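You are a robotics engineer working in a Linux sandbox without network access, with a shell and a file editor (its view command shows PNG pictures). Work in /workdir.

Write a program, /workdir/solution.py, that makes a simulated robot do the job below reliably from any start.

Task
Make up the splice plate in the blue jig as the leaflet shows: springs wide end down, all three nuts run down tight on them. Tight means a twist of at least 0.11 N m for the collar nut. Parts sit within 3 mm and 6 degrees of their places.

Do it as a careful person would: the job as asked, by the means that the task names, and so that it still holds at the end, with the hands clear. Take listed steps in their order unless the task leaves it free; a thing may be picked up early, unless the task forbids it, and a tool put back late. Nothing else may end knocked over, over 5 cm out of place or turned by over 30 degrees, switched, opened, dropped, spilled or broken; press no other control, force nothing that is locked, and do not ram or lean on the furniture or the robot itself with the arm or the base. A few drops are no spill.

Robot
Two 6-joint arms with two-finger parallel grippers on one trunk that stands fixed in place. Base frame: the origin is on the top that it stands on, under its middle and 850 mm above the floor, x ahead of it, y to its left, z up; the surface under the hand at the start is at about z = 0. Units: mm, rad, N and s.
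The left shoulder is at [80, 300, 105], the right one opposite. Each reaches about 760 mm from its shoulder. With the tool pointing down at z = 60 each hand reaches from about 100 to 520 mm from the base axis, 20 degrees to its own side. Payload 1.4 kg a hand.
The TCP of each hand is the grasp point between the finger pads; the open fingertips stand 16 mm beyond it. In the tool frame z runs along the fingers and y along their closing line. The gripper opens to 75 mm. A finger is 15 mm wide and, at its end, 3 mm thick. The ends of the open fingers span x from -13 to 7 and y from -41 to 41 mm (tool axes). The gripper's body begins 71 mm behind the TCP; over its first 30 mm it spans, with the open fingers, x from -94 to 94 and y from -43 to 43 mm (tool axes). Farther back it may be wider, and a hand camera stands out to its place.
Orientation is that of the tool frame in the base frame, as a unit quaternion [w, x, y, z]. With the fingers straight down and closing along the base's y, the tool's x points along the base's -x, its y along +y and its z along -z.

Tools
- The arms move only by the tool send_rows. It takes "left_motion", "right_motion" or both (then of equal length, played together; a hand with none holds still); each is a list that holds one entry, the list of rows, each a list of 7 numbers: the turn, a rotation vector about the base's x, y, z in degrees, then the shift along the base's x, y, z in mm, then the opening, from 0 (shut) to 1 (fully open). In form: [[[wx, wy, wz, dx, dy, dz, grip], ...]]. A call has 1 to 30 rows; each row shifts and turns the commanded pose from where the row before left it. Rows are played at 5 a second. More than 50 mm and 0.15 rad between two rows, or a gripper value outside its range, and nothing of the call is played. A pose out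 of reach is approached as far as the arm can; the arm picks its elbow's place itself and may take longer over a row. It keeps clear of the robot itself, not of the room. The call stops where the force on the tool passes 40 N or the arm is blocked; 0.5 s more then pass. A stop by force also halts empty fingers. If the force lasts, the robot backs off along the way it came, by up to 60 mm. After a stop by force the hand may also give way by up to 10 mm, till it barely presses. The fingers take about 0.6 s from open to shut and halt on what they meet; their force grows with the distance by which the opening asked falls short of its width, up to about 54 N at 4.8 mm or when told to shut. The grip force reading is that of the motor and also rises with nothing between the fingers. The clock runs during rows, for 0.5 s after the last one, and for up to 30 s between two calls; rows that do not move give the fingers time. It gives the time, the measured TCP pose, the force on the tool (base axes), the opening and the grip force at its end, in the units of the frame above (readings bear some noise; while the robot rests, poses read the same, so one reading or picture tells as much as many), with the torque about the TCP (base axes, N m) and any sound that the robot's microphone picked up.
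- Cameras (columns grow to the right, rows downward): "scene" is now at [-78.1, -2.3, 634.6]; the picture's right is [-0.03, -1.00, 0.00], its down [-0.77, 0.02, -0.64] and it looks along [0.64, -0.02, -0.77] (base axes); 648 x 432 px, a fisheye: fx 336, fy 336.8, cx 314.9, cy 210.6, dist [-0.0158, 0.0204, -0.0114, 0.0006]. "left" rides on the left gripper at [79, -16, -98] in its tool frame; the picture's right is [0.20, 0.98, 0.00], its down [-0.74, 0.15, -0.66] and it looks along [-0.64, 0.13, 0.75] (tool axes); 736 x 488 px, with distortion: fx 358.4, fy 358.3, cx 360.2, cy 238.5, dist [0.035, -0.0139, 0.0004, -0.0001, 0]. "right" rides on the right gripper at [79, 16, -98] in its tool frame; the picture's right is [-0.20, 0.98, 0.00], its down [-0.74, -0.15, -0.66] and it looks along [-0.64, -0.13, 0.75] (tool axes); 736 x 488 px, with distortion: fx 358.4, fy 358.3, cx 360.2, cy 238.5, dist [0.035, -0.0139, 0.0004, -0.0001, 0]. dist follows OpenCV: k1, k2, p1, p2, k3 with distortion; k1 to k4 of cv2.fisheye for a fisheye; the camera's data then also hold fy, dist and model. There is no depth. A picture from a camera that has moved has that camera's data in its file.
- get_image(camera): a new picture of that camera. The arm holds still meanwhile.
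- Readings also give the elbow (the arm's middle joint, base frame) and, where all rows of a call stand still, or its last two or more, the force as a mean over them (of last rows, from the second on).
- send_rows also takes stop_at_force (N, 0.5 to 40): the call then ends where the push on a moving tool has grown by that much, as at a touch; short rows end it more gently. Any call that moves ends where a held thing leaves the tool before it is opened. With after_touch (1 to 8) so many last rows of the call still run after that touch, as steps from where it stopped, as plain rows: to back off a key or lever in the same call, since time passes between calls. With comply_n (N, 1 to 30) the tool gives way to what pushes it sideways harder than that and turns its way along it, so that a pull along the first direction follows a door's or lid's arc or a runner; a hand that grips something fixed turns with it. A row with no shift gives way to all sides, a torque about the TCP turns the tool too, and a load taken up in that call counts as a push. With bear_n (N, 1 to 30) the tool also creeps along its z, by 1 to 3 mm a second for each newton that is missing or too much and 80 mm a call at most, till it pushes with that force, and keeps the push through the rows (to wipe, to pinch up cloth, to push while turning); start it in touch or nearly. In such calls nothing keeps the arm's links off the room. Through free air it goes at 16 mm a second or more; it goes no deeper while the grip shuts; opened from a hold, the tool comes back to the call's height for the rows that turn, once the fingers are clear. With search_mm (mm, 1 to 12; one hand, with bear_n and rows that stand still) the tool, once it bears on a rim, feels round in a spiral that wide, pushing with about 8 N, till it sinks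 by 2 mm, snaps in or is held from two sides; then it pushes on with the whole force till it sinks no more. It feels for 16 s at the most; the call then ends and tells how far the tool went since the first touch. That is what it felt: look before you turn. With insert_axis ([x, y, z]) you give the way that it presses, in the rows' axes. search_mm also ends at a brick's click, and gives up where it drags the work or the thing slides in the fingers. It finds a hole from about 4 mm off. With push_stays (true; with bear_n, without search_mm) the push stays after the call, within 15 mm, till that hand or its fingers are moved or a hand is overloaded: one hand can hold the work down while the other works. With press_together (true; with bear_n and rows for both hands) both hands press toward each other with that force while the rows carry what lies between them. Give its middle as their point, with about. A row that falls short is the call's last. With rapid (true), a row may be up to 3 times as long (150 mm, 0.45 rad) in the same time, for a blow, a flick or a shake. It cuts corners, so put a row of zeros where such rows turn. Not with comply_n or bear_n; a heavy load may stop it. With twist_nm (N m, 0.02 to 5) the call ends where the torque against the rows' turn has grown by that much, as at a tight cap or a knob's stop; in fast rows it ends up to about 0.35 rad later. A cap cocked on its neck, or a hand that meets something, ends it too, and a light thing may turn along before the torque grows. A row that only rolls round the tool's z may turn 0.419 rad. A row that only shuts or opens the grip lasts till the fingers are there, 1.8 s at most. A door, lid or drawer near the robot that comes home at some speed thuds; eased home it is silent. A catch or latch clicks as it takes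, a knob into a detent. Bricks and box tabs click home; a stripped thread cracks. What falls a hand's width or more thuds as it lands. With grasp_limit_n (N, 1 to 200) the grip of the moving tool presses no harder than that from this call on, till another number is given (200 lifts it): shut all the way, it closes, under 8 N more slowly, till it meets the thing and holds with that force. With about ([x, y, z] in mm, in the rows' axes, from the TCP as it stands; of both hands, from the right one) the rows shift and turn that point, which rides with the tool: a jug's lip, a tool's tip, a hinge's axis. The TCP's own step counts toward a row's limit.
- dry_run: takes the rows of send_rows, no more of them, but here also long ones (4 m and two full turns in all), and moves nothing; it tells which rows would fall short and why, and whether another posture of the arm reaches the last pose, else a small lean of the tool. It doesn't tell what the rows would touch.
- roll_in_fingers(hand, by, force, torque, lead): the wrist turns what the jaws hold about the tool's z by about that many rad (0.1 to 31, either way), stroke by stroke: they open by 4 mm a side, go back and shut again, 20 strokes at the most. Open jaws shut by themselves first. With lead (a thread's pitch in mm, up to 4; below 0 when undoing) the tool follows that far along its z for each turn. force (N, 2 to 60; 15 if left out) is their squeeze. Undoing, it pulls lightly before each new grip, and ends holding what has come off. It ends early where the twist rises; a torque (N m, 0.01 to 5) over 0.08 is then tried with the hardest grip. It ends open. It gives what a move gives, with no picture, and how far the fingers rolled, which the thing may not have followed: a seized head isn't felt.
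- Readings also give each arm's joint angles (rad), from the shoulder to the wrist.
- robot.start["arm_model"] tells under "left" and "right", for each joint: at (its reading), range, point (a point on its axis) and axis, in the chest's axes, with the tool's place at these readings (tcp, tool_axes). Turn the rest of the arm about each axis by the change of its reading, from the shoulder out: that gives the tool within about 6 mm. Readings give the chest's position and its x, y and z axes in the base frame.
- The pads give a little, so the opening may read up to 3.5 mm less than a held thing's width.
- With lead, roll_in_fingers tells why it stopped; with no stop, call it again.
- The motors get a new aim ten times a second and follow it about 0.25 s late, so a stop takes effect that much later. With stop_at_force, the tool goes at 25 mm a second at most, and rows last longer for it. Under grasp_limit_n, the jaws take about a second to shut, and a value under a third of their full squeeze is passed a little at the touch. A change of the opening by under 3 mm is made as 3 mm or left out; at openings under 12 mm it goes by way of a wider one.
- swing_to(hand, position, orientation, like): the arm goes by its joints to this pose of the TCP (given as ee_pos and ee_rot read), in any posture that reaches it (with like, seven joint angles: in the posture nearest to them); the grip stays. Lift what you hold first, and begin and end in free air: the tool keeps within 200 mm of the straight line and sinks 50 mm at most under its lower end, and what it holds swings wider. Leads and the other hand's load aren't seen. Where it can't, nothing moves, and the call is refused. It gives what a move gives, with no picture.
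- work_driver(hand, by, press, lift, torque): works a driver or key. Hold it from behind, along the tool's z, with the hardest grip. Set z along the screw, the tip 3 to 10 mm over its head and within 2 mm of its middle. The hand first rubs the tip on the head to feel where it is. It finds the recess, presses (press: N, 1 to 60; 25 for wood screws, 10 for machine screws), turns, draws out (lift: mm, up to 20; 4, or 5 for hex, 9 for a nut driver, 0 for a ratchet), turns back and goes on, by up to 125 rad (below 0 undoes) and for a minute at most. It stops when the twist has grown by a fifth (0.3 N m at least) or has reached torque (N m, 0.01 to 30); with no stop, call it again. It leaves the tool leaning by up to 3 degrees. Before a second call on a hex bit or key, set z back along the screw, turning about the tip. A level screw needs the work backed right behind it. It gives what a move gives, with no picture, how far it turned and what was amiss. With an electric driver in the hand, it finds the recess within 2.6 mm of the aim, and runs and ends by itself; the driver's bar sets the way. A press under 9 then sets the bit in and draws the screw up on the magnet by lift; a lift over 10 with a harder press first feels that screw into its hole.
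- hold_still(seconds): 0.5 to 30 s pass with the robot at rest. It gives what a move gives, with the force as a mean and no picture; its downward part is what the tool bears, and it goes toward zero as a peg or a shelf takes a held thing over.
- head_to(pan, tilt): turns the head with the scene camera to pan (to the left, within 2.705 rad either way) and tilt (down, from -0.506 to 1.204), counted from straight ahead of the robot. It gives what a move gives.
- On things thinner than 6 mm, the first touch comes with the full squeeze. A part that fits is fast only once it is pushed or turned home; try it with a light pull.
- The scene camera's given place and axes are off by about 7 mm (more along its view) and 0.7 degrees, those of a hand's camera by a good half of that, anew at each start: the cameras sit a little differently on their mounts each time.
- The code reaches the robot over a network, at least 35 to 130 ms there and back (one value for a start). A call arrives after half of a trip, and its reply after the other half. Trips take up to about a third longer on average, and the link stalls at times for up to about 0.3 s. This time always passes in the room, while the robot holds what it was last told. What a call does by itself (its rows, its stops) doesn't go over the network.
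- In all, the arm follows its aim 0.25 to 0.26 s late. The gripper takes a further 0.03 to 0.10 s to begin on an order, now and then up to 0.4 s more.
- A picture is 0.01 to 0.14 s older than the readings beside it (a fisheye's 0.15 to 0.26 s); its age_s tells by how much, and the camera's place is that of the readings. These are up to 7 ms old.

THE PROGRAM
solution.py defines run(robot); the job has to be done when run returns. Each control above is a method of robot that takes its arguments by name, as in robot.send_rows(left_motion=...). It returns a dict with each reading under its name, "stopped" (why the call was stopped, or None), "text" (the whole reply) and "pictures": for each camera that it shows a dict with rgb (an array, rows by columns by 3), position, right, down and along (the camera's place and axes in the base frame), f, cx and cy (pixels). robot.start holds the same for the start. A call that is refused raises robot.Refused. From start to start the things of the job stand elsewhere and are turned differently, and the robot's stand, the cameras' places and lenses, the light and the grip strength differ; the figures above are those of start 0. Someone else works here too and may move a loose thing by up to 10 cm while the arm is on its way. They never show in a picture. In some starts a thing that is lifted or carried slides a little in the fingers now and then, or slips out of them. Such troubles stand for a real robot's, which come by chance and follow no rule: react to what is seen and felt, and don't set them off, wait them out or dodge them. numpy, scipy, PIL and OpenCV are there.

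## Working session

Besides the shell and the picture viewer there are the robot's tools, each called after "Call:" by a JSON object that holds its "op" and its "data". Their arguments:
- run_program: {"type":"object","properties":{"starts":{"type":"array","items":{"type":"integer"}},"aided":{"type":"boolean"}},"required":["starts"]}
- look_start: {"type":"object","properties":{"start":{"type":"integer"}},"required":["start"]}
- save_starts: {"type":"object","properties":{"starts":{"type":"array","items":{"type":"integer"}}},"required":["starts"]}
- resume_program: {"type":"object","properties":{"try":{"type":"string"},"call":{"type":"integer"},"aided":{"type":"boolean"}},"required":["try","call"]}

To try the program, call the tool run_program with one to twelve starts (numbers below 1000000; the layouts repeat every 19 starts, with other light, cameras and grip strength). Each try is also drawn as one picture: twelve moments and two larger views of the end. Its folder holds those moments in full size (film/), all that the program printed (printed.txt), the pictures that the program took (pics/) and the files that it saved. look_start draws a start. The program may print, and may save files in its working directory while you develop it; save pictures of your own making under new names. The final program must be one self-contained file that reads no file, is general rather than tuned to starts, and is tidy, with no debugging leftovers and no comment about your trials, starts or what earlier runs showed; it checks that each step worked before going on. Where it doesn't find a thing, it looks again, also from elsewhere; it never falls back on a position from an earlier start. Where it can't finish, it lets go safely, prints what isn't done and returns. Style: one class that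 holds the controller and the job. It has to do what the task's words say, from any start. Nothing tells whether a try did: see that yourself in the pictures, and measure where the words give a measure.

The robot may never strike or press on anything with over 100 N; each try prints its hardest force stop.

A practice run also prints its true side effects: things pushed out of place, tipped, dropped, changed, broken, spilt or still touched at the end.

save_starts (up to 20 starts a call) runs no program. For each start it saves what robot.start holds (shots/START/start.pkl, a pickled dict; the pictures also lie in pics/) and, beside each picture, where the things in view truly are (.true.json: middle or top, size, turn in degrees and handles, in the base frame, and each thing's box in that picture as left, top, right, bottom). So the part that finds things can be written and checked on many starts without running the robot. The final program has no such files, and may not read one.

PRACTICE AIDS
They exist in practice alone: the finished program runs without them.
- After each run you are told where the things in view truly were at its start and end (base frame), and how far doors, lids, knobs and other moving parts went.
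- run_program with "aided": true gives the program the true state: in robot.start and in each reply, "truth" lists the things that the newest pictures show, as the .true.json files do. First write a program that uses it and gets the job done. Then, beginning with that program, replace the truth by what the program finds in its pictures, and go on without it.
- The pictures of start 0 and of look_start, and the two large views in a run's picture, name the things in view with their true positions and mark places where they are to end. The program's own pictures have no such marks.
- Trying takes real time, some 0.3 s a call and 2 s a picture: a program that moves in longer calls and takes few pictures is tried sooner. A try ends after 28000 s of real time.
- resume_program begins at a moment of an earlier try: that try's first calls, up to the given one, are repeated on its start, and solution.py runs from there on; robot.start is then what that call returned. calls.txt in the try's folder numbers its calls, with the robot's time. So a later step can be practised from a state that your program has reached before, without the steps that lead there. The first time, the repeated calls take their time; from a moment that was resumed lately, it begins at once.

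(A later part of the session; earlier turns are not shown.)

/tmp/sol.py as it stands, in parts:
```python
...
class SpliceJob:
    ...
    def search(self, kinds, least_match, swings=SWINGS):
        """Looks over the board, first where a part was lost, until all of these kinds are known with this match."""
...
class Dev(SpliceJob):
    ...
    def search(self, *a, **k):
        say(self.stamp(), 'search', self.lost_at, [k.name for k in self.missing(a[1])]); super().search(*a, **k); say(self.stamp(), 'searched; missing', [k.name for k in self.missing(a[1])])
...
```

```bash
cd /workdir/runs; for s in 39; do echo == $s; cut -c1-190 014_start$s/dev.txt | head -150; done
```

```text
== 39
  14 t24 calibrated left True
  23 t46 calibrated right True
  23 t46 search None ['bolt', 'plate', 'washer', 'spring', 'nut']
  26 t54  note 0.82 plate [ -0.1 293.9  27. ] lean 0.4 yaw 90 | true [  0. 293.  27.] tilt 0 yaw -90.0
  30 t61  note 0.50 bolt [187.8 451.8   6.9] lean 92.5 yaw 113 | true [188. 452.   6.] tilt 90 yaw -67.0
  32 t69  note 0.54 bolt [ 71.4 -40.3  38. ] lean 0.1 yaw 94 | true [ 71. -40.  38.] tilt 0 yaw -85.0
  34 t77  note 0.57 bolt [ 71.9 -39.6  38. ] lean 0.1 yaw 92 | true [ 71. -40.  38.] tilt 0 yaw -85.0
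  34 t77  note 0.72 nut [  23.  -200.7   18.7] lean 1.0 yaw -8 | true [  23. -200.   19.] tilt 0 yaw 51.0
  34 t77  note 0.60 spring [ -99.7 -219.7   22.9] lean 0.1 yaw -44 | true [ -99. -219.   23.] tilt 0 yaw -15.0
  37 t91  note 0.72 washer [   1.2 -253.4   19.5] lean 0.0 yaw 0 | true [   0. -255.   23.] tilt 0 yaw -90.0
  37 t91  note 0.74 washer [  -0.7 -319.7   22.5] lean 0.0 yaw 30 | true [   0. -320.   23.] tilt 0 yaw -90.0
  37 t91  note 0.70 washer [  -1.2 -384.9   22.5] lean 0.0 yaw -30 | true [   0. -385.   23.] tilt 0 yaw -90.0
  39 t99  note 0.73 spring [ 190.8 -274.6   22.9] lean 0.1 yaw -93 | true [ 191. -275.   23.] tilt 0 yaw -115.0
  39 t99  note 0.72 nut [ 209.6 -351.7   18.7] lean 0.9 yaw 43 | true [ 210. -352.   19.] tilt 0 yaw 103.0
  39 t99  note 0.46 spring [ 116.3 -440.8   16.6] lean 29.0 yaw 177 | true [ 115. -439.   17.] tilt 27 yaw 67.0
  39 t99  note 0.54 nut [ 193.  -440.9    6.5] lean 0.1 yaw 61 | true [ 193. -441.    7.] tilt 0 yaw 61.0
  39 t99  note 0.52 spring [ 116.4 -440.3   16.4] lean 28.1 yaw 147 | true [ 115. -439.   17.] tilt 27 yaw 67.0
  41 t113  note 0.66 nut [ 192.7 -441.5    6.8] lean 1.4 yaw 56 | true [ 193. -441.    7.] tilt 0 yaw 61.0
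  93 t271  note 0.55 bolt [176.9 258.9  38.2] lean 0.7 yaw 18 | true [177. 260.  38.] tilt 0 yaw 21.0
  93 t271 searched; missing []
CHECKPOINT bolt100 94
  94 t274 ATTEMPT bolt 100.0 cpu 93
  94 t274  plan bolt 100.0 ('left', 'lean', 105, 'lvl', 41, 'bite', 6, 'open', 30.5, 'relay')
  96 t278  locate 0.45 bolt [182.9 451.3   6.9] lean 92.5 yaw 114 | true [188. 452.   6.] tilt 90 yaw -67.0
  96 t278  plan bolt 100.0 ('left', 'lean', 105, 'lvl', 41, 'bite', 6, 'open', 30.5, 'relay')
  98 t283  locate 0.43 bolt [182.9 447.    6.5] lean 94.3 yaw 114 | true [188. 452.   6.] tilt 90 yaw -67.0
 103 t288  adv 5 short -0.4 miss [ 0.1  0.2 -0.4] F [0.7, 2.1, 1.1]
 104 t289  width 10.4
 106 t291  load 0.59 d [-2. -0.  5. -0. -3. -1.] bolt [188.9 453.   32.8] lean 90.3 yaw 116 | true [190. 453.  34.] tilt 89 yaw -66.0 jump [0.1 2.6 1.3]
 108 t296  load 0.45 d [-0.  0.  0.  0. -0.  0.] bolt [188.8 357.7  58. ] lean 91.3 yaw -136 | true [187. 358.  58.] tilt 91 yaw 43.0 jump [-0.2  0.6  0.8]
 120 t307  adv 11 short 8.8 miss [-0.6  0.4  9.5] F [-4.9, -2.4, 2.7]
 123 t311  let go bolt [189.5 360.4  16.1] lean 90.1 yaw -135 | true [188. 359.  18.] tilt 90 yaw 43.0
 124 t311  locate 0.43 bolt [189.1 361.1  16. ] lean 88.4 yaw -138 | true [188. 359.  18.] tilt 90 yaw 43.0
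 124 t311 ATTEMPT bolt 100.0 cpu 99
 124 t311  plan bolt 100.0 None
 126 t319 TROUBLE RuntimeError('the bolt is no longer where it was seen') ['attempt', 'approach', 'locate', 'locate']
 129 t328 ATTEMPT bolt 100.0 cpu 105
 129 t328 search [206.5  341.8   15.33] ['bolt']
 131 t329  note 0.35 bolt [190.2 360.8  18.2] lean 89.9 yaw -140 | true [188. 359.  18.] tilt 90 yaw 43.0
 131 t329 searched; missing []
 131 t329  plan bolt 100.0 ('left', 'lean', -35, 'lvl', 27, 'bite', 8, 'open', 30.5, 'relay')
 133 t340  locate 0.53 bolt [178.6 261.3  38.1] lean 0.4 yaw 21 | true [177. 260.  38.] tilt 0 yaw 21.0
 133 t340  plan bolt 100.0 ('left', 'lean', 0, 'lvl', 27, 'bite', 8, 'open', 30.5, 'direct')
 135 t346  locate 0.59 bolt [176.8 259.1  38.6] lean 1.9 yaw 20 | true [177. 260.  38.] tilt 0 yaw 21.0
 135 t346  plan bolt 100.0 ('left', 'lean', -35, 'lvl', 27, 'bite', 8, 'open', 30.5, 'relay')
 137 t353  locate 0.53 bolt [178.  261.2  38.4] lean 1.5 yaw 17 | true [177. 260.  38.] tilt 0 yaw 21.0
 137 t353  plan bolt 100.0 ('left', 'lean', 0, 'lvl', 27, 'bite', 8, 'open', 30.5, 'direct')
 139 t359  locate 0.59 bolt [177.2 259.   38. ] lean 0.6 yaw 17 | true [177. 260.  38.] tilt 0 yaw 21.0
 139 t359  plan bolt 100.0 ('left', 'lean', -35, 'lvl', 27, 'bite', 8, 'open', 30.5, 'relay')
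 141 t365  locate 0.57 bolt [178.1 261.6  38.4] lean 1.6 yaw 22 | true [177. 260.  38.] tilt 0 yaw 21.0
 141 t365 TROUBLE RuntimeError('the bolt cannot be gripped where it lies') ['attempt', 'approach']
 144 t370 ATTEMPT bolt 100.0 cpu 118
 144 t370  plan bolt 100.0 ('left', 'lean', 0, 'lvl', 27, 'bite', 8, 'open', 30.5, 'direct')
 147 t381  locate 0.74 bolt [ 71.2 -40.1  38. ] lean 0.2 yaw 94 | true [ 71. -40.  38.] tilt 0 yaw -85.0
 147 t381  plan bolt 100.0 ('left', 'lean', 0, 'lvl', 27, 'bite', 8, 'open', 30.5, 'direct')
 149 t383  locate 0.65 bolt [ 71.2 -39.9  38.2] lean 0.4 yaw 95 | true [ 71. -40.  38.] tilt 0 yaw -85.0
 155 t388  adv 6 short 0.1 miss [-0.5  0.6  0.1] F [1.3, -0.6, 0.8]
 156 t389  width 10.6
 159 t393  load 0.48 d [-0.  0. -0. -0. -1. -1.] bolt [ -3.  100.9  95.5] lean 0.7 yaw 91 | true [ -4. 100.  96.] tilt 1 yaw -89.0 jump [-0.  -0.2 -0.4]
 165 t398  adv 6 short 0.3 miss [0.4 0.1 0.3] F [-0.9, 0.7, 0.9]
 166 t398  load 0.56 d [-0. -0.  0.  0. -0. -1.] bolt [  0.9 100.2  68.8] lean 0.1 yaw 91 | true [  1. 101.  69.] tilt 1 yaw -90.0 jump [ 0.7  0.1 -0.3]
 175 t406  adv 9 short 0.0 miss [ 0.8 -0.1  0. ] F [-0.6, -0.6, 0.8]
 179 t409  adv 4 short 8.7 miss [ 0.4 -0.2  9. ] F [-0.2, -0.4, 8.2]
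 186 t417  let go bolt [  0.6 100.6  51. ] lean 0.1 yaw 90 | true [  0. 100.  52.] tilt 0 yaw -92.0
 187 t417  seat 0.62 bolt [  0.1 100.3  52. ] lean 0.2 yaw 89 | true [  0. 100.  52.] tilt 0 yaw -92.0
 187 t417 FITTED bolt 100.0 [('bolt', [0, 100, 52], 0, -92)]
CHECKPOINT bolt0 188
 188 t419 ATTEMPT bolt 0.0 cpu 120
 188 t419  plan bolt 0.0 ('left', 'lean', -45, 'lvl', 27, 'bite', 8, 'open', 30.5, 'relay')
 190 t423  locate 0.51 bolt [184.6 362.1  18.2] lean 88.4 yaw -136 | true [188. 359.  18.] tilt 90 yaw 43.0
 190 t423  plan bolt 0.0 ('left', 'lean', 50, 'lvl', 41, 'bite', 6, 'open', 30.5, 'relay')
 193 t432 TROUBLE RuntimeError('the bolt is no longer where it was seen') ['attempt', 'approach', 'locate', 'locate']
 196 t444 ATTEMPT bolt 0.0 cpu 131
 196 t444 search [202.64 343.43  17.45] ['bolt']
 198 t449  note 0.37 bolt [190.4 360.9  18.6] lean 91.7 yaw -138 | true [188. 359.  18.] tilt 90 yaw 43.0
 198 t449  note 0.38 bolt [299.8 172.1  13.9] lean 100.0 yaw 70 | true [177. 260.  38.] tilt 0 yaw 21.0
 198 t449 searched; missing []
 198 t449  plan bolt 0.0 ('left', 'lean', -45, 'lvl', 27, 'bite', 8, 'open', 30.5, 'relay')
 200 t459  locate 0.50 bolt [183.7 363.1  18.8] lean 88.6 yaw -137 | true [188. 359.  18.] tilt 90 yaw 43.0
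 200 t459  plan bolt 0.0 ('left', 'lean', -45, 'lvl', 27, 'bite', 8, 'open', 30.5, 'relay')
 202 t462  locate 0.50 bolt [180.9 364.3  18.3] lean 88.2 yaw -137 | true [188. 359.  18.] tilt 90 yaw 43.0
 210 t469  adv 8 short -0.7 miss [ 0.7  1.7 -1.6] F [-4.5, -3.0, -0.9]
 211 t470  width 10.4
 213 t472  load 0.42 d [ -9.   1.  -7.  14. -15. -13.] bolt [184.  363.9  48.1] lean 103.1 yaw -140 | true [189. 359.  43.] tilt 90 yaw 43.0 jump [-0.2  0.2 -0.3]
 215 t474  load 0.49 d [  8.  -1.  13. -15.  16.  13.] bolt [179.6 363.9  50.7] lean 72.6 yaw -140 | true [186. 362.  54.] tilt 75 yaw 41.0 jump [-0.2  0.5 -0. ]
 228 t486  adv 12 short 7.4 miss [ 1.4 -0.2  8.7] F [-3.9, -2.4, -0.7]
 231 t491  let go bolt [182.5 364.1  15.2] lean 88.6 yaw -137 | true [186. 361.  18.] tilt 90 yaw 42.0
 232 t491  locate 0.49 bolt [179.1 366.4  18.7] lean 88.7 yaw -137 | true [186. 361.  18.] tilt 90 yaw 42.0
 232 t491 ATTEMPT bolt 0.0 cpu 140
 232 t491  plan bolt 0.0 ('left', 'lean', 55, 'lvl', 41, 'bite', 6, 'open', 30.5, 'relay')
 235 t500 TROUBLE RuntimeError('the bolt is no longer where it was seen') ['attempt', 'approach', 'locate', 'locate']
 238 t512 ATTEMPT bolt 0.0 cpu 149
 238 t512 search [196.82 347.38  18.1 ] []
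 238 t512 searched; missing []
 238 t512  plan bolt 0.0 None
 238 t512 TROUBLE RuntimeError('the bolt cannot be gripped where it lies') ['attempt', 'approach']
 238 t512 ATTEMPT bolt 0.0 cpu 150
 238 t512  plan bolt 0.0 ('left', 'lean', 0, 'lvl', 27, 'bite', 8, 'open', 30.5, 'direct')
 240 t517  locate 0.52 bolt [176.8 259.4  38.5] lean 1.6 yaw 20 | true [177. 260.  38.] tilt 0 yaw 21.0
 240 t517  plan bolt 0.0 ('left', 'lean', 40, 'lvl', 27, 'bite', 8, 'open', 30.5, 'relay')
 242 t523  locate 0.51 bolt [176.2 259.4  38.1] lean 0.9 yaw 21 | true [177. 260.  38.] tilt 0 yaw 21.0
 242 t523  plan bolt 0.0 ('left', 'lean', 40, 'lvl', 27, 'bite', 8, 'open', 30.5, 'relay')
 244 t526  locate 0.49 bolt [176.  257.9  38.2] lean 1.2 yaw 20 | true [177. 260.  38.] tilt 0 yaw 21.0
 251 t532  adv 7 short 0.5 miss [0.5 0.1 0.7] F [1.8, 1.7, 0.1]
 252 t534  width 10.6
 254 t535  load 0.37 d [-0. -0.  0.  0.  1. -0.] bolt [181.1 257.7  62.2] lean 1.1 yaw 20 | true [180. 260.  64.] tilt 0 yaw 21.0 jump [ 2.3  0.2 -2.5]
 256 t541  load 0.56 d [  5.  -0.  -6. -15.  18. -13.] bolt [182.8 297.9  80.1] lean 19.2 yaw 108 | true [186. 300.  85.] tilt 1 yaw 91.0 jump [-1.2 -0.2  0.9]
 266 t550  adv 9 short 9.1 miss [ 0.9  0.4 10.1] F [-3.0, -0.3, 2.8]
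 269 t555  let go bolt [190.9 300.5  36.2] lean 0.2 yaw 90 | true [171. 313.  18.] tilt 90 yaw 71.0
 270 t555  note 0.47 bolt [164.  312.2  18.2] lean 89.5 yaw -108 | true [171. 313.  18.] tilt 90 yaw 71.0
 270 t555 TROUBLE RuntimeError('the bolt is no longer where it was seen') ['attempt', 'lay_down', 'locate', 'locate']
 273 t564 ATTEMPT bolt 0.0 cpu 159
 273 t564 search [190.95 300.55  10.15] []
 273 t564 searched; missing []
 273 t564  plan bolt 0.0 ('left', 'lean', -55, 'lvl', 41, 'bite', 6, 'open', 30.5, 'relay')
 275 t566  locate 0.47 bolt [166.9 312.4  18.5] lean 89.0 yaw -108 | true [171. 313.  18.] tilt 90 yaw 71.0
 275 t566  plan bolt 0.0 ('left', 'lean', -55, 'lvl', 41, 'bite', 6, 'open', 30.5, 'relay')
 277 t569  locate 0.43 bolt [164.6 313.1  18.2] lean 88.3 yaw -108 | true [171. 313.  18.] tilt 90 yaw 71.0
 282 t574  adv 5 short 0.4 miss [-0.5  0.2  0.1] F [-1.6, 0.2, 1.9]
 283 t575  width 10.4
 285 t577  load 0.44 d [-0.  0.  0. -0. -0. -1.] bolt [168.1 313.5  44.1] lean 88.6 yaw -108 | true [173. 314.  44.] tilt 90 yaw 72.0 jump [ 0.6 -1.6  0.1]
 288 t585  load 0.53 d [ 0.  0.  1.  0.  1. -0.] bolt [186.3 358.2  77. ] lean 0.7 yaw 30 | true [186. 358.  76.] tilt 2 yaw -151.0 jump [-0.1 -1.1 -2.7]
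 293 t590  adv 4 short 24.9 miss [ 2.2  0.9 25.9] F [-1.0, -1.1, -1.1]
 297 t593  adv 4 short 24.4 miss [ 1.1 -0.7 25. ] F [-0.5, -2.3, -0.4]
 301 t596  adv 4 short 23.9 miss [-0.2  0.6 24.8] F [-1.9, -3.1, -0.2]
 304 t601  let go bolt [189.8 360.4  50.9] lean 0.3 yaw 30 | true [186. 361.  18.] tilt 90 yaw 42.0
 305 t601  locate 0.33 bolt [186.4 362.   18.3] lean 89.4 yaw -137 | true [186. 361.  18.] tilt 90 yaw 42.0
 305 t601 ATTEMPT bolt 0.0 cpu 163
 305 t601  plan bolt 0.0 ('left', 'lean', 55, 'lvl', 41, 'bite', 6, 'open', 30.5, 'relay')
 307 t604  note 0.45 bolt [241.1 383.3  18.6] lean 88.7 yaw 141 | true [241. 382.  18.] tilt 90 yaw -40.0
 307 t604 TROUBLE RuntimeError('the bolt is no longer where it was seen') ['attempt', 'approach', 'locate', 'locate']
 310 t617 ATTEMPT bolt 0.0 cpu 173
 310 t617 search [203.98 342.9   18.04] []
 310 t617 searched; missing []
 310 t617  plan bolt 0.0 None
 312 t623  locate 0.38 bolt [237.3 381.2  18.7] lean 91.9 yaw 139 | true [241. 382.  18.] tilt 90 yaw -40.0
 312 t623  plan bolt 0.0 ('left', 'lean', 105, 'lvl', 41, 'bite', 6, 'open', 30.5, 'relay')
 314 t627  locate 0.39 bolt [241.9 381.6  18.4] lean 92.0 yaw 141 | true [241. 382.  18.] tilt 90 yaw -40.0
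 314 t627  plan bolt 0.0 ('left', 'lean', 110, 'lvl', 41, 'bite', 6, 'open', 30.5, 'relay')
 316 t630  locate 0.51 bolt [241.6 381.1  18. ] lean 90.9 yaw 141 | true [241. 382.  18.] tilt 90 yaw -40.0
 322 t636  adv 6 short 2.1 miss [ 0.3 -1.5  2. ] F [4.9, 2.0, 0.5]
 323 t637  width 10.4
 325 t639  load 0.48 d [-0. -0.  1. -0. -0.  1.] bolt [243.8 383.6  48.3] lean 89.7 yaw 140 | true [244. 382.  51.] tilt 89 yaw -39.0 jump [-1.2  0.2 -1. ]
 327 t640  load 0.55 d [-1.  0.  3. -0.  1.  0.] bolt [240.9 383.3  56. ] lean 91.5 yaw 140 | true [240. 381.  60.] tilt 91 yaw -39.0 jump [ 0.  -0.1 -0.1]
 337 t649  adv 9 short 8.3 miss [ 3.1 -0.  11.8] F [-6.0, -2.4, -1.8]
 340 t653  let go bolt [245.1 381.2  17.7] lean 90.2 yaw 141 | true [244. 380.  18.] tilt 90 yaw -38.0
 341 t653  locate 0.43 bolt [244.2 379.3  18.3] lean 91.0 yaw 143 | true [244. 380.  18.] tilt 90 yaw -38.0
 341 t653 ATTEMPT bolt 0.0 cpu 180
 341 t653  plan bolt 0.0 ('left', 'lean', 110, 'lvl', 41, 'bite', 6, 'open', 30.5, 'relay')
 343 t656  locate 0.45 bolt [244.5 379.4  18.3] lean 91.0 yaw 143 | true [244. 380.  18.] tilt 90 yaw -38.0
```

```bash
cd /workdir/runs; cat > ../dev/lg.sh <<'E'
#!/bin/bash
# lg.sh run from to : compact log between call numbers
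awk -v a=$2 -v b=$3 '$1+0>=a && $1+0<=b || (/SHORT|STOP|SOUND|REFUSED/ && $2+0>=a && $2+0<=b)' /workdir/runs/$1/dev.txt | sed -e 's/ jump .*//; s/ F \[.*//; s/  */ /g; s/\[ /[/g; s/\.\([] ]\)/\1/g; s/RuntimeError//; s/yaw \(-*[0-9]*\)\.0/yaw \1/; s/'"'"'//g' | cut -c1-170
E
chmod +x ../dev/lg.sh; for s in 41 43 44 46 49 51 54 55 56; do echo == $s; grep -E "TROUBLE|STOP|SOUND|REFUSED|WRIGGLE" 014_start$s/dev.txt | grep -v "STOP.*twist" | sed -e "s/RuntimeError//; s/\['attempt', //; s/'//g" | cut -c1-130 | head -16; done
```

```text
== 41
   STOP 232 send_rows stopped in row 1 (left hand): the held thing left the tool; the commanded pose is now the measured one
 232 t352 TROUBLE (the washer slipped out of the fingers) lower, advance, advance, play]
 567 t1258  WRIGGLE 83.2 -> 78.8
 584 t1278  WRIGGLE 81.4 -> 77.0
 614 t1317 TROUBLE (the fingers closed badly on the washer) take, take]
 627 t1332 TROUBLE (the fingers closed badly on the washer) take, take]
 984 t2008 TROUBLE (the washer is no longer where it was seen) approach, locate, locate]
1187 t2576 TROUBLE (the washer is no longer where it was seen) approach, locate, locate]
1371 t3102 TROUBLE (the washer is no longer where it was seen) approach, locate, locate]
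1488 t3429 TROUBLE (the washer is no longer where it was seen) approach, locate, locate]
1608 t3745 TROUBLE (the washer is no longer where it was seen) approach, locate, locate]
1863 t4377 TROUBLE (the washer is no longer where it was seen) approach, locate, locate]
2063 t4914 TROUBLE (the washer is no longer where it was seen) approach, locate, locate]
2155 t5180 TROUBLE (the washer is no longer where it was seen) approach, locate, locate]
2404 t5782 TROUBLE (the washer is no longer where it was seen) approach, locate, locate]
2521 t6127 TROUBLE (the washer is no longer where it was seen) approach, locate, locate]
== 43
  42 t150 TROUBLE (the bolt cannot be gripped where it lies) approach]
   STOP 166 send_rows stopped in row 1 (left hand): the held thing left the tool; the commanded pose is now the measured one
 166 t309 TROUBLE (the bolt slipped out of the fingers) lay_down, travel, route, sweep, play]
 169 t314 TROUBLE (the bolt cannot be gripped where it lies) approach]
 169 t314 TROUBLE (the bolt cannot be gripped where it lies) approach]
 181 t351 TROUBLE (the bolt cannot be gripped where it lies) approach]
 188 t362 TROUBLE (the bolt cannot be gripped where it lies) approach]
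 195 t373 TROUBLE (the bolt cannot be gripped where it lies) approach]
 440 t1172 TROUBLE (the bolt cannot be gripped where it lies) approach]
 445 t1187 TROUBLE (the bolt cannot be gripped where it lies) approach]
 448 t1193 TROUBLE (the bolt cannot be gripped where it lies) approach]
 452 t1198 TROUBLE (the bolt cannot be gripped where it lies) approach]
 455 t1204 TROUBLE (the bolt cannot be gripped where it lies) approach]
 459 t1209 TROUBLE (the bolt cannot be gripped where it lies) approach]
 462 t1215 TROUBLE (the bolt cannot be gripped where it lies) approach]
 466 t1220 TROUBLE (the bolt cannot be gripped where it lies) approach]
== 44
 107 t296 TROUBLE (the bolt is no longer where it was seen) approach, locate, locate]
 378 t629 TROUBLE (the washer is no longer where it was seen) take, take, locate, locate]
   STOP 711 send_rows stopped in row 5 (left hand): the torque grew by the amount asked; the commanded pose is now the measured on
   STOP 719 send_rows stopped in row 11 (left hand): the torque grew by the amount asked; the commanded pose is now the measured o
   STOP 837 send_rows stopped in row 6 (left hand): the torque grew by the amount asked; the commanded pose is now the measured on
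   STOP 845 send_rows stopped in row 11 (left hand): the torque grew by the amount asked; the commanded pose is now the measured o
   STOP 960 send_rows stopped in row 9 (left hand): the torque grew by the amount asked; the commanded pose is now the measured on
   STOP 968 send_rows stopped in row 11 (left hand): the torque grew by the amount asked; the commanded pose is now the measured o
== 46
 202 t452  WRIGGLE 36.7 -> 31.6
 396 t662 TROUBLE (the washer is no longer where it was seen) take, take, locate, locate]
 405 t680 TROUBLE (the washer is no longer where it was seen) take, take, locate, locate]
   STOP 795 send_rows stopped in row 7 (left hand): the torque grew by the amount asked; the commanded pose is now the measured on
   STOP 803 send_rows stopped in row 11 (left hand): the torque grew by the amount asked; the commanded pose is now the measured o
 840 t1250 TROUBLE (the nut is no longer where it was seen) approach, locate, locate]
 858 t1286 TROUBLE (the fingers closed badly on the nut) take, take]
   STOP 971 send_rows stopped in row 9 (left hand): the torque grew by the amount asked; the commanded pose is now the measured on
   STOP 979 send_rows stopped in row 12 (left hand): the torque grew by the amount asked; the commanded pose is now the measured o
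1006 t1591 TROUBLE (the nut cannot be gripped where it lies) approach]
1048 t1651 TROUBLE (the fingers closed badly on the nut) run_down, regrip]
1069 t1682 TROUBLE (the fingers closed badly on the nut) run_down, regrip]
   STOP 1126 send_rows stopped in row 9 (right hand): the torque grew by the amount asked; the commanded pose is now the measured 
   STOP 1134 send_rows stopped in row 3 (right hand): the torque grew by the amount asked; the commanded pose is now the measured 
== 49
  94 t281 TROUBLE (the bolt cannot be gripped where it lies) approach]
 159 t360  WRIGGLE 35.4 -> 35.0
 225 t426 TROUBLE (the bolt is no longer where it was seen) approach, locate, locate]
 232 t441 TROUBLE (the bolt cannot be gripped where it lies) approach]
 437 t697 TROUBLE (the washer is no longer where it was seen) approach, locate, locate]
 609 t893 TROUBLE (the spring is no longer where it was seen) approach, locate, locate]
   STOP 897 send_rows stopped in row 4 (left hand): the torque grew by the amount asked; the commanded pose is now the measured on
   STOP 904 send_rows stopped in row 12 (left hand): the torque grew by the amount asked; the commanded pose is now the measured o
 969 t1388 TROUBLE (the nut is no longer on its bolt) run_down, regrip, check_nut, check_nut]
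   STOP 1037 send_rows stopped in row 14 (left hand): the torque grew by the amount asked; the commanded pose is now the measured 
   STOP 1044 send_rows stopped in row 12 (left hand): the torque grew by the amount asked; the commanded pose is now the measured 
   STOP 1238 send_rows stopped in row 5 (left hand): the torque grew by the amount asked; the commanded pose is now the measured o
   STOP 1246 send_rows stopped in row 11 (left hand): the torque grew by the amount asked; the commanded pose is now the measured 
== 51
 218 t350  WRIGGLE 37.3 -> 34.8
 405 t555 TROUBLE (the washer is no longer where it was seen) approach, locate, locate]
 413 t581 TROUBLE (the washer is no longer where it was seen) take, take, locate, locate]
 422 t607 TROUBLE (the washer is no longer where it was seen) approach, locate, locate]
 427 t621 TROUBLE (the washer is no longer where it was seen) approach, locate, locate]
 432 t636 TROUBLE (the washer is no longer where it was seen) approach, locate, locate]
 437 t650 TROUBLE (the washer is no longer where it was seen) approach, locate, locate]
 445 t676 TROUBLE (the washer is no longer where it was seen) approach, locate, locate]
 449 t684 TROUBLE (the washer is no longer where it was seen) approach, locate, locate]
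 453 t693 TROUBLE (the washer is no longer where it was seen) approach, locate, locate]
 526 t776 TROUBLE (the washer is no longer where it was seen) approach, locate, locate]
 533 t794 TROUBLE (the washer is no longer where it was seen) take, take, locate, locate]
 542 t814 TROUBLE (the washer is no longer where it was seen) take, take, locate, locate]
 551 t836 TROUBLE (the washer is no longer where it was seen) take, take, locate, locate]
 559 t862 TROUBLE (the washer is no longer where it was seen) approach, locate, locate]
 609 t919 TROUBLE (the washer is no longer where it was seen) approach, locate, locate]
== 54
 449 t676 TROUBLE (the washer is no longer where it was seen) take, take, locate, locate]
 458 t692 TROUBLE (the washer is no longer where it was seen) take, take, locate, locate]
   STOP 880 send_rows stopped in row 14 (left hand): the torque grew by the amount asked; the commanded pose is now the measured o
   STOP 887 send_rows stopped in row 11 (left hand): the torque grew by the amount asked; the commanded pose is now the measured o
   STOP 1009 send_rows stopped in row 10 (left hand): the torque grew by the amount asked; the commanded pose is now the measured 
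   STOP 1017 send_rows stopped in row 12 (left hand): the torque grew by the amount asked; the commanded pose is now the measured 
   STOP 1141 send_rows stopped in row 10 (left hand): the torque grew by the amount asked; the commanded pose is now the measured 
   STOP 1149 send_rows stopped in row 11 (left hand): the torque grew by the amount asked; the commanded pose is now the measured 
== 55
   STOP 151 send_rows stopped in row 1 (left hand): the held thing left the tool; the commanded pose is now the measured one
 151 t386 TROUBLE (the bolt slipped out of the fingers) enter, advance, advance, play]
 160 t402 TROUBLE (the bolt cannot be gripped where it lies) approach]
 205 t459 TROUBLE (the bolt cannot be gripped where it lies) approach]
 216 t488 TROUBLE (the bolt cannot be gripped where it lies) approach]
 365 t1068 TROUBLE (the bolt is no longer where it was seen) approach, locate, locate]
 440 t1349 TROUBLE (the bolt cannot be gripped where it lies) approach]
 440 t1349 TROUBLE (the bolt cannot be gripped where it lies) approach]
 440 t1349 TROUBLE (the bolt cannot be gripped where it lies) approach]
 731 t2483 TROUBLE (the bolt cannot be gripped where it lies) approach]
 734 t2489 TROUBLE (the bolt cannot be gripped where it lies) approach]
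 734 t2489 TROUBLE (the bolt cannot be gripped where it lies) approach]
 742 t2513 TROUBLE (the bolt cannot be gripped where it lies) approach]
 745 t2519 TROUBLE (the bolt cannot be gripped where it lies) approach]
 753 t2544 TROUBLE (the bolt cannot be gripped where it lies) approach]
 756 t2549 TROUBLE (the bolt cannot be gripped where it lies) approach]
== 56
 411 t560 TROUBLE (the fingers closed badly on the washer) take, take]
   STOP 1116 send_rows stopped in row 9 (left hand): the torque grew by the amount asked; the commanded pose is now the measured o
   STOP 1124 send_rows stopped in row 11 (left hand): the torque grew by the amount asked; the commanded pose is now the measured 
   STOP 1242 send_rows stopped in row 5 (left hand): the torque grew by the amount asked; the commanded pose is now the measured o
   STOP 1250 send_rows stopped in row 11 (left hand): the torque grew by the amount asked; the commanded pose is now the measured 
1296 t2058 TROUBLE (the nut cannot be gripped where it lies) approach]
1309 t2088 TROUBLE (the nut cannot be gripped where it lies) approach]
1316 t2106 TROUBLE (the nut is no longer where it was seen) approach, locate, locate]
1331 t2148 TROUBLE (the nut cannot be gripped where it lies) approach]
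1344 t2180 TROUBLE (the nut cannot be gripped where it lies) approach]
1664 t2888 TROUBLE (the nut cannot be gripped where it lies) approach]
1677 t2921 TROUBLE (the nut cannot be gripped where it lies) approach]
1690 t2950 TROUBLE (the nut cannot be gripped where it lies) approach]
1703 t2983 TROUBLE (the nut cannot be gripped where it lies) approach]
   STOP 1848 send_rows stopped in row 10 (left hand): the torque grew by the amount asked; the commanded pose is now the measured 
   STOP 1856 send_rows stopped in row 11 (left hand): the torque grew by the amount asked; the commanded pose is now the measured 
```

```bash
cd /workdir/runs; python - <<'E'
import re,glob
for f in sorted(glob.glob('014_*/dev.txt')):
    for l in open(f):
        m=re.search(r'load ([\d.]+) d \[(.*?)\] (\w+) \[(.*?)\] lean ([\d.]+) yaw (\S+) \| true \[(.*?)\] tilt (\d+)',l)
        if m:
            import numpy as np
            d=np.array(m[2].split(),float); p=np.array(m[4].split(),float); t=np.array(m[7].split(),float)
            if abs(float(m[5])-float(m[8]))>5 or np.abs(d[3:]).max()>6 or np.abs(p-t).max()>4.5 or np.abs(d[:3]).max()>7:
                print(f[9:11],l.split()[0],m[3],m[1],'d',d.astype(int).tolist(),'err',(p-t).round().astype(int).tolist(),'lean',m[5],'true',m[8])
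E
```

```text
38 267 washer 0.58 d [2, 0, 0, 0, 12, 0] err [-1, 0, 0] lean 12.1 true 0
39 213 bolt 0.42 d [-9, 1, -7, 14, -15, -13] err [-5, 5, 5] lean 103.1 true 90
39 215 bolt 0.49 d [8, -1, 13, -15, 16, 13] err [-6, 2, -3] lean 72.6 true 75
39 256 bolt 0.56 d [5, 0, -6, -15, 18, -13] err [-3, -2, -5] lean 19.2 true 1
39 285 bolt 0.44 d [0, 0, 0, 0, 0, -1] err [-5, 0, 0] lean 88.6 true 90
40 99 bolt 0.40 d [-2, 0, 1, 0, -1, -1] err [-1, -6, 0] lean 1.4 true 1
40 101 bolt 0.36 d [17, 0, 19, -11, 1, -16] err [0, -1, 0] lean 2.2 true 3
40 293 washer 0.62 d [1, 0, 6, 0, 14, 0] err [2, 1, -6] lean 14.1 true 0
41 215 washer 0.53 d [0, 0, 0, 0, 2, 0] err [5, -2, -3] lean 3.3 true 2
41 596 washer 0.53 d [1, 0, 0, 0, -15, 0] err [-2, 0, -2] lean 16.1 true 26
41 644 washer 0.62 d [2, 0, 6, 0, 14, 0] err [2, -1, -6] lean 13.2 true 4
41 739 washer 0.68 d [-3, 0, 3, 0, -14, 0] err [2, 2, -4] lean 13.3 true 0
41 769 washer 0.56 d [2, 0, 3, 0, -14, 0] err [1, 0, -3] lean 14.3 true 0
43 56 bolt 0.54 d [7, 0, -2, -1, 15, -1] err [0, 3, -4] lean 14.0 true 1
43 58 bolt 0.46 d [0, 0, 0, 0, 1, 0] err [3, -2, -2] lean 2.6 true 13
49 283 bolt 0.38 d [-1, 0, 2, 0, 1, 0] err [-6, -9, 1] lean 88.5 true 90
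49 285 bolt 0.55 d [0, 0, 0, -2, -1, 1] err [-1, 4, 10] lean 2.3 true 4
49 415 washer 0.50 d [-3, 0, 6, 0, 1, 0] err [4, 0, -6] lean 1.0 true 1
49 424 washer 0.50 d [0, 0, 0, 0, 1, 0] err [3, 0, -6] lean 0.4 true 1
49 569 washer 0.65 d [-6, 0, 9, 0, -14, 0] err [2, 4, -9] lean 13.8 true 1
51 387 washer 0.59 d [-4, 0, 6, 0, 0, 0] err [3, 0, -5] lean 0.5 true 1
51 593 washer 0.52 d [-6, 0, 9, 0, 0, 0] err [4, 4, -6] lean 0.5 true 2
54 329 washer 0.48 d [-4, 0, 6, 0, -1, 0] err [3, 0, -6] lean 0.8 true 2
54 476 washer 0.61 d [-3, 0, 6, 0, -14, 0] err [2, -2, -6] lean 13.2 true 0
55 775 bolt 0.51 d [-5, 0, 6, 0, 13, -1] err [4, 2, -8] lean 127.7 true 115
55 777 bolt 0.53 d [0, 0, 0, 0, 0, 0] err [3, 1, -8] lean 116.5 true 104
56 58 bolt 0.33 d [1, 0, -1, -1, 2, -1] err [3, -5, -1] lean 1.9 true 0
56 60 bolt 0.42 d [-2, 0, 1, -2, 0, -1] err [6, -1, 0] lean 0.6 true 1
56 370 washer 0.49 d [-3, 0, 6, 0, 1, 0] err [3, -1, -5] lean 0.8 true 2
56 691 spring 0.72 d [-3, 0, 3, 0, 0, 0] err [2, -3, -5] lean 0.2 true 0
```

```bash
cd /workdir/dev; ./lg.sh 014_start43 0 60 | grep -v note; echo ...; ./lg.sh 014_start43 145 200; ./lg.sh 014_start43 430 450
```

```text
 20 t33 calibrated left True
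 24 t44 calibrated right True
 24 t44 search None [bolt, plate, washer, spring, nut]
 41 t146 searched; missing []
CHECKPOINT bolt100 42
 42 t150 ATTEMPT bolt 100.0 cpu 83
 42 t150 plan bolt 100.0 None
 42 t150 TROUBLE (the bolt cannot be gripped where it lies) [attempt, approach]
 42 t150 ATTEMPT bolt 100.0 cpu 84
 42 t150 plan bolt 100.0 (left, lean, 30, lvl, 27, bite, 8, open, 30.5, relay)
 44 t158 locate 0.58 bolt [-57.3 337.2 38 ] lean 0.1 yaw 66 | true [-57 337 38] tilt 0 yaw -112
 44 t158 plan bolt 100.0 (left, lean, 30, lvl, 27, bite, 8, open, 30.5, relay)
 46 t163 locate 0.58 bolt [-57.2 338.6 36.9] lean 0.1 yaw 67 | true [-57 337 38] tilt 0 yaw -112
 53 t169 adv 7 short -0.5 miss [-0 0.9 -0.1]
 54 t171 width 10.5
 56 t172 load 0.54 d [7 0 -2 -1 15 -1] bolt [-57.6 342.1 64.5] lean 14.0 yaw 69 | true [-58 339 68] tilt 1 yaw -111
 58 t178 load 0.46 d [-0 -0 0 -0 1 -0] bolt [23.1 -182.7 73.7] lean 2.6 yaw -28 | true [20 -181 76] tilt 13 yaw 152
CHECKPOINT bolt0 113
CHECKPOINT bolt-100 152
 STOP 166 send_rows stopped in row 1 (left hand): the held thing left the tool; the commanded pose is now the measured one
 SHORT 389 right hand out of reach, approached as far as the arm can: row 1 (row 1: the arm would meet the other arm; short by 5.0 mm and 0.035 rad)
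END 471 t1230 cpu 524 [(plate, [0, 293, 27], 0, -90), (bolt, [146, 362, 18], 90, 9), (washer, [0, -255, 23], 0, -90), (spring, [64, -267, 23], 0, -175), (bolt, [0, 0, 52]
...
 150 t284 let go bolt [-0.3 -0.1 54.2] lean 0.2 yaw 90 | true [0 0 52] tilt 0 yaw 90
 151 t284 seat 0.62 bolt [0.8 -0.5 52 ] lean 0.1 yaw 90 | true [0 0 52] tilt 0 yaw 90
 151 t284 FITTED bolt 0.0 [(bolt, [0, 0, 52], 0, 90)]
 152 t286 ATTEMPT bolt -100.0 cpu 98
 152 t286 plan bolt -100.0 (left, lean, 50, lvl, 41, bite, 6, open, 30.5, relay)
 155 t294 locate 0.41 bolt [163.4 329.2 36.9] lean 0.3 yaw 152 | true [161 327 38] tilt 0 yaw -27
 155 t294 plan bolt -100.0 (left, lean, 50, lvl, 41, bite, 6, open, 30.5, relay)
 157 t298 locate 0.34 bolt [163.5 332 36.5] lean 0.3 yaw 150 | true [161 327 38] tilt 0 yaw -27
 162 t303 adv 5 short -1.7 miss [-3.4 -3.8 -8.6]
 163 t305 width 10.5
 165 t307 load -0.16 d [0 0 0 0 0 0] bolt [167.6 334.2 74.2] lean 1.3 yaw 150 | true [159 328 67] tilt 0 yaw -26
 STOP 166 send_rows stopped in row 1 (left hand): the held thing left the tool; the commanded pose is now the measured one
 166 t309 TROUBLE (the bolt slipped out of the fingers) [attempt, lay_down, travel, route, sweep, play]
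 169 t314 ATTEMPT bolt -100.0 cpu 102
 169 t314 search [153.35 325.61 90.94] []
 169 t314 searched; missing []
 169 t314 plan bolt -100.0 None
 169 t314 TROUBLE (the bolt cannot be gripped where it lies) [attempt, approach]
 169 t314 ATTEMPT bolt -100.0 cpu 103
 169 t314 plan bolt -100.0 None
 169 t314 TROUBLE (the bolt cannot be gripped where it lies) [attempt, approach]
 169 t314 ATTEMPT bolt -100.0 cpu 103
 169 t314 search None [bolt]
 177 t335 note 0.43 bolt [143.7 358.8 18.5] lean 90.3 yaw -167 | true [146 362 18] tilt 90 yaw 9
 177 t335 note 0.44 bolt [143.7 358.8 18.4] lean 90.4 yaw -168 | true [146 362 18] tilt 90 yaw 9
 177 t335 searched; missing []
 177 t335 plan bolt -100.0 None
 179 t348 locate 0.48 bolt [143.9 359.6 18.1] lean 90.1 yaw -168 | true [146 362 18] tilt 90 yaw 9
 179 t348 plan bolt -100.0 None
 181 t351 locate 0.51 bolt [143.7 359.4 18.4] lean 89.9 yaw -168 | true [146 362 18] tilt 90 yaw 9
 181 t351 plan bolt -100.0 None
 181 t351 TROUBLE (the bolt cannot be gripped where it lies) [attempt, approach]
 184 t357 ATTEMPT bolt -100.0 cpu 129
 184 t357 plan bolt -100.0 None
 186 t359 locate 0.50 bolt [143.4 360 18.2] lean 90.0 yaw -168 | true [146 362 18] tilt 90 yaw 9
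 186 t359 plan bolt -100.0 None
 188 t362 locate 0.50 bolt [143 360.3 18.2] lean 90.1 yaw -169 | true [146 362 18] tilt 90 yaw 9
 188 t362 plan bolt -100.0 None
 188 t362 TROUBLE (the bolt cannot be gripped where it lies) [attempt, approach]
 191 t368 ATTEMPT bolt -100.0 cpu 133
 191 t368 plan bolt -100.0 None
 193 t370 locate 0.48 bolt [142.7 360.2 18.1] lean 90.1 yaw -169 | true [146 362 18] tilt 90 yaw 9
 193 t370 plan bolt -100.0 None
 195 t373 locate 0.50 bolt [142.9 359.8 18.4] lean 89.9 yaw -167 | true [146 362 18] tilt 90 yaw 9
 195 t373 plan bolt -100.0 None
 195 t373 TROUBLE (the bolt cannot be gripped where it lies) [attempt, approach]
 198 t379 ATTEMPT bolt -100.0 cpu 137
 198 t379 search None [bolt]
 440 t1172 searched; missing [bolt]
 440 t1172 plan bolt -100.0 None
 440 t1172 TROUBLE (the bolt cannot be gripped where it lies) [attempt, approach]
 440 t1172 ATTEMPT bolt -100.0 cpu 507
 440 t1172 plan bolt -100.0 None
 443 t1184 locate 0.46 bolt [142.7 359.4 18.3] lean 89.8 yaw -168 | true [146 362 18] tilt 90 yaw 9
 443 t1184 plan bolt -100.0 None
 445 t1187 locate 0.50 bolt [142.9 359.7 18.1] lean 90.5 yaw -169 | true [146 362 18] tilt 90 yaw 9
 445 t1187 plan bolt -100.0 None
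 445 t1187 TROUBLE (the bolt cannot be gripped where it lies) [attempt, approach]
 448 t1193 ATTEMPT bolt -100.0 cpu 511
 448 t1193 plan bolt -100.0 None
 448 t1193 TROUBLE (the bolt cannot be gripped where it lies) [attempt, approach]
 448 t1193 ATTEMPT bolt -100.0 cpu 511
 448 t1193 plan bolt -100.0 None
 450 t1195 locate 0.48 bolt [143.3 359.8 18.1] lean 90.1 yaw -169 | true [146 362 18] tilt 90 yaw 9
 450 t1195 plan bolt -100.0 None
```

```bash
cd /workdir/dev; ./lg.sh 014_start55 130 216; ./lg.sh 014_start55 360 445;  ./lg.sh 014_start55 725 800
```

```text
 132 t362 let go bolt [0.1 99.9 51.6] lean 0.2 yaw 90 | true [0 100 52] tilt 0 yaw 91
 133 t362 seat 0.75 bolt [0.5 100.1 52 ] lean 0.4 yaw 90 | true [0 100 52] tilt 0 yaw 91
 133 t362 FITTED bolt 100.0 [(bolt, [0, 100, 52], 0, 91)]
 134 t363 ATTEMPT bolt 0.0 cpu 172
 134 t363 plan bolt 0.0 (left, lean, 0, lvl, 27, bite, 8, open, 30.5, direct)
 136 t367 locate 0.66 bolt [161.8 340.8 38.1] lean 0.3 yaw 99 | true [160 342 38] tilt 0 yaw -82
 136 t367 plan bolt 0.0 (left, lean, 0, lvl, 27, bite, 8, open, 30.5, direct)
 138 t369 locate 0.68 bolt [162.3 340.4 37.7] lean 0.4 yaw 98 | true [160 342 38] tilt 0 yaw -82
 145 t375 adv 7 short 0.5 miss [0.8 0 0.5]
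 146 t377 width 10.5
 149 t384 load 0.62 d [-0 -0 -0 0 0 -0] bolt [-3.4 0.9 94.6] lean 0.7 yaw 90 | true [-4 1 94] tilt 1 yaw -90
 STOP 151 send_rows stopped in row 1 (left hand): the held thing left the tool; the commanded pose is now the measured one
 151 t386 TROUBLE (the bolt slipped out of the fingers) [attempt, enter, advance, advance, play]
 154 t390 ATTEMPT bolt 0.0 cpu 174
 156 t393 seat 0.49 bolt [-7.8 1 56.4] lean 17.9 yaw 90 | true [47 0 28] tilt 115 yaw -78
 156 t393 search [-0.93 0.49 96.42] []
 156 t393 searched; missing []
 156 t393 plan bolt 0.0 (left, lean, -5, lvl, 27, bite, 8, open, 30.5, relay)
 158 t397 locate 0.38 bolt [52.6 -0.1 26.3] lean 111.8 yaw 104 | true [47 0 28] tilt 115 yaw -78
 158 t397 plan bolt 0.0 None
 160 t402 locate 0.69 bolt [47.7 -0.1 26.4] lean 115.1 yaw 104 | true [47 0 28] tilt 115 yaw -78
 160 t402 plan bolt 0.0 None
 160 t402 TROUBLE (the bolt cannot be gripped where it lies) [attempt, approach]
 160 t402 ATTEMPT bolt 0.0 cpu 178
 160 t402 plan bolt 0.0 (left, lean, 0, lvl, 27, bite, 8, open, 30.5, direct)
 162 t406 locate 0.58 bolt [-99.4 234.2 38 ] lean 0.1 yaw 102 | true [-99 234 38] tilt 0 yaw 102
 162 t406 plan bolt 0.0 (left, lean, 0, lvl, 27, bite, 8, open, 30.5, direct)
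 164 t409 locate 0.57 bolt [-99.1 235.1 37.7] lean 0.2 yaw 103 | true [-99 234 38] tilt 0 yaw 102
 172 t416 adv 8 short -0.4 miss [0.5 -0.4 -0.4]
 173 t418 width 10.5
 176 t423 load 0.66 d [-1 -0 -0 0 0 0] bolt [-1.2 -1.1 96.9] lean 1.0 yaw 90 | true [-1 -1 97] tilt 1 yaw 90
 181 t427 adv 5 short 0.1 miss [-0.2 -0.5 0.1]
 182 t427 load 0.65 d [0 -0 -0 0 0 1] bolt [-0.8 -0.2 68.8] lean 0.1 yaw 89 | true [-1 -1 68] tilt 0 yaw 90
 190 t434 adv 8 short -0.2 miss [-0.4 0.2 -0.2]
 193 t436 adv 3 short 9.8 miss [-0.3 0.1 10 ]
 196 t441 let go bolt [-0.3 0.1 52 ] lean 0.2 yaw 90 | true [0 0 52] tilt 0 yaw 91
 197 t441 seat 0.64 bolt [0.5 -0.3 52 ] lean 0.2 yaw 90 | true [0 0 52] tilt 0 yaw 91
 197 t441 FITTED bolt 0.0 [(bolt, [0, 0, 52], 0, 91)]
 198 t442 ATTEMPT bolt -100.0 cpu 181
 198 t442 plan bolt -100.0 None
 200 t444 locate 0.70 bolt [47.9 -0.1 26.3] lean 114.8 yaw 103 | true [47 0 28] tilt 115 yaw -78
 200 t444 plan bolt -100.0 None
 202 t448 locate 0.79 bolt [47.9 -0.1 26.7] lean 116.1 yaw 102 | true [47 0 28] tilt 115 yaw -78
 202 t448 plan bolt -100.0 (right, lean, 135, lvl, 41, bite, 6, open, 30.5, relay)
 205 t459 locate 0.36 bolt [49.2 1.1 26.9] lean 116.2 yaw 98 | true [47 0 28] tilt 115 yaw -78
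 205 t459 plan bolt -100.0 None
 205 t459 TROUBLE (the bolt cannot be gripped where it lies) [attempt, approach]
 208 t464 ATTEMPT bolt -100.0 cpu 185
 208 t464 plan bolt -100.0 None
 211 t474 locate 0.74 bolt [47.9 0.1 27.2] lean 116.6 yaw 102 | true [47 0 28] tilt 115 yaw -78
 211 t474 plan bolt -100.0 None
 213 t478 locate 0.80 bolt [47.7 -0.2 27.5] lean 116.2 yaw 102 | true [47 0 28] tilt 115 yaw -78
 213 t478 plan bolt -100.0 (right, lean, 135, lvl, 41, bite, 6, open, 30.5, relay)
 216 t488 locate 0.35 bolt [48.2 -0.1 27.6] lean 115.6 yaw 102 | true [47 0 28] tilt 115 yaw -78
 216 t488 plan bolt -100.0 None
 216 t488 TROUBLE (the bolt cannot be gripped where it lies) [attempt, approach]
 363 t1061 note 0.41 bolt [-98.8 -409 24.3] lean 104.2 yaw -108 | true [0 0 52] tilt 0 yaw 91
 363 t1061 searched; missing []
 363 t1061 plan bolt -100.0 None
 365 t1068 TROUBLE (the bolt is no longer where it was seen) [attempt, approach, locate, locate]
 365 t1068 ATTEMPT bolt -100.0 cpu 523
 365 t1068 search [-99.7 -383.79 30.66] [bolt]
 368 t1083 note 0.37 washer [-77.5 -432.9 11.4] lean 34.7 yaw 1 | true [0 -385 23] tilt 0 yaw -90
 440 t1349 note 0.37 bolt [298 169.2 12.3] lean 104.6 yaw 75 | true [47 0 28] tilt 115 yaw -78
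 440 t1349 searched; missing []
 440 t1349 plan bolt -100.0 None
 440 t1349 TROUBLE (the bolt cannot be gripped where it lies) [attempt, approach]
 440 t1349 ATTEMPT bolt -100.0 cpu 686
 440 t1349 plan bolt -100.0 None
 440 t1349 TROUBLE (the bolt cannot be gripped where it lies) [attempt, approach]
 440 t1349 ATTEMPT bolt -100.0 cpu 687
 440 t1349 plan bolt -100.0 None
 440 t1349 TROUBLE (the bolt cannot be gripped where it lies) [attempt, approach]
 440 t1349 ATTEMPT bolt -100.0 cpu 687
 440 t1349 search None [bolt]
 726 t2469 locate 0.72 bolt [47.6 0.2 27.6] lean 117.0 yaw 101 | true [47 0 28] tilt 115 yaw -78
 726 t2469 plan bolt -100.0 None
 728 t2472 locate 0.79 bolt [47.6 -0.3 27.9] lean 116.2 yaw 102 | true [47 0 28] tilt 115 yaw -78
 728 t2472 plan bolt -100.0 (right, lean, 135, lvl, 41, bite, 6, open, 30.5, relay)
 731 t2483 locate 0.41 bolt [47.3 -13 28.2] lean 115.5 yaw 99 | true [47 0 28] tilt 115 yaw -78
 731 t2483 plan bolt -100.0 None
 731 t2483 TROUBLE (the bolt cannot be gripped where it lies) [attempt, approach]
 734 t2489 ATTEMPT bolt -100.0 cpu 1293
 734 t2489 plan bolt -100.0 None
 734 t2489 TROUBLE (the bolt cannot be gripped where it lies) [attempt, approach]
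 734 t2489 ATTEMPT bolt -100.0 cpu 1294
 734 t2489 plan bolt -100.0 None
 734 t2489 TROUBLE (the bolt cannot be gripped where it lies) [attempt, approach]
 734 t2489 ATTEMPT bolt -100.0 cpu 1294
 734 t2489 plan bolt -100.0 None
 737 t2499 locate 0.72 bolt [47.5 0 28.1] lean 116.8 yaw 101 | true [47 0 28] tilt 115 yaw -78
 737 t2499 plan bolt -100.0 None
 739 t2503 locate 0.77 bolt [47.3 -0.4 28.2] lean 116.6 yaw 102 | true [47 0 28] tilt 115 yaw -78
 739 t2503 plan bolt -100.0 (right, lean, 135, lvl, 41, bite, 6, open, 30.5, relay)
 742 t2513 locate 0.40 bolt [46.5 -11.5 28.3] lean 116.5 yaw 97 | true [47 0 28] tilt 115 yaw -78
 742 t2513 plan bolt -100.0 None
 742 t2513 TROUBLE (the bolt cannot be gripped where it lies) [attempt, approach]
 745 t2519 ATTEMPT bolt -100.0 cpu 1298
 745 t2519 plan bolt -100.0 None
 745 t2519 TROUBLE (the bolt cannot be gripped where it lies) [attempt, approach]
 745 t2519 ATTEMPT bolt -100.0 cpu 1298
 745 t2519 plan bolt -100.0 None
 748 t2530 locate 0.75 bolt [47.5 0.1 28.3] lean 116.8 yaw 102 | true [47 0 28] tilt 115 yaw -78
 748 t2530 plan bolt -100.0 None
 750 t2533 locate 0.80 bolt [47.3 -0.5 28.6] lean 116.4 yaw 102 | true [47 0 28] tilt 115 yaw -78
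 750 t2533 plan bolt -100.0 (right, lean, 135, lvl, 41, bite, 6, open, 30.5, relay)
 753 t2544 locate 0.39 bolt [46.7 -12.1 28.8] lean 115.9 yaw 98 | true [47 0 28] tilt 115 yaw -78
 753 t2544 plan bolt -100.0 None
 753 t2544 TROUBLE (the bolt cannot be gripped where it lies) [attempt, approach]
 756 t2549 ATTEMPT bolt -100.0 cpu 1302
 756 t2549 plan bolt -100.0 None
 756 t2549 TROUBLE (the bolt cannot be gripped where it lies) [attempt, approach]
 756 t2549 ATTEMPT bolt -100.0 cpu 1302
 756 t2549 plan bolt -100.0 None
 759 t2559 locate 0.73 bolt [47.3 0.2 28.6] lean 117.0 yaw 101 | true [47 0 28] tilt 115 yaw -78
 759 t2559 plan bolt -100.0 None
 761 t2563 locate 0.79 bolt [47.2 -0.5 28.8] lean 116.6 yaw 102 | true [47 0 28] tilt 115 yaw -78
 761 t2563 plan bolt -100.0 (right, lean, 135, lvl, 41, bite, 6, open, 30.5, relay)
 764 t2573 locate 0.38 bolt [47.1 -0.2 28.4] lean 115.6 yaw 102 | true [47 0 28] tilt 115 yaw -78
 764 t2573 plan bolt -100.0 (right, lean, 135, lvl, 41, bite, 6, open, 30.5, relay)
 766 t2577 locate 0.43 bolt [46.9 -0.4 28.4] lean 115.7 yaw 101 | true [47 0 28] tilt 115 yaw -78
 772 t2583 adv 6 short -0.8 miss [0 0.1 -0.9]
 773 t2585 width 10.5
 775 t2586 load 0.51 d [-5 0 6 0 13 -1] bolt [52.5 2.9 42.5] lean 127.7 yaw 100 | true [49 1 51] tilt 115 yaw -78
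 777 t2588 load 0.53 d [0 0 -0 -0 -0 0] bolt [43.3 -5.1 68.5] lean 116.5 yaw 101 | true [40 -6 76] tilt 104 yaw -76
 791 t2600 adv 13 short 6.5 miss [3.2 2.3 8 ]
 794 t2605 let go bolt [50.2 2.1 24.3] lean 114.9 yaw 101 | true [52 -3 26] tilt 111 yaw -77
 795 t2605 TROUBLE (the bolt is no longer where it was seen) [attempt, lay_down, locate, locate]
```

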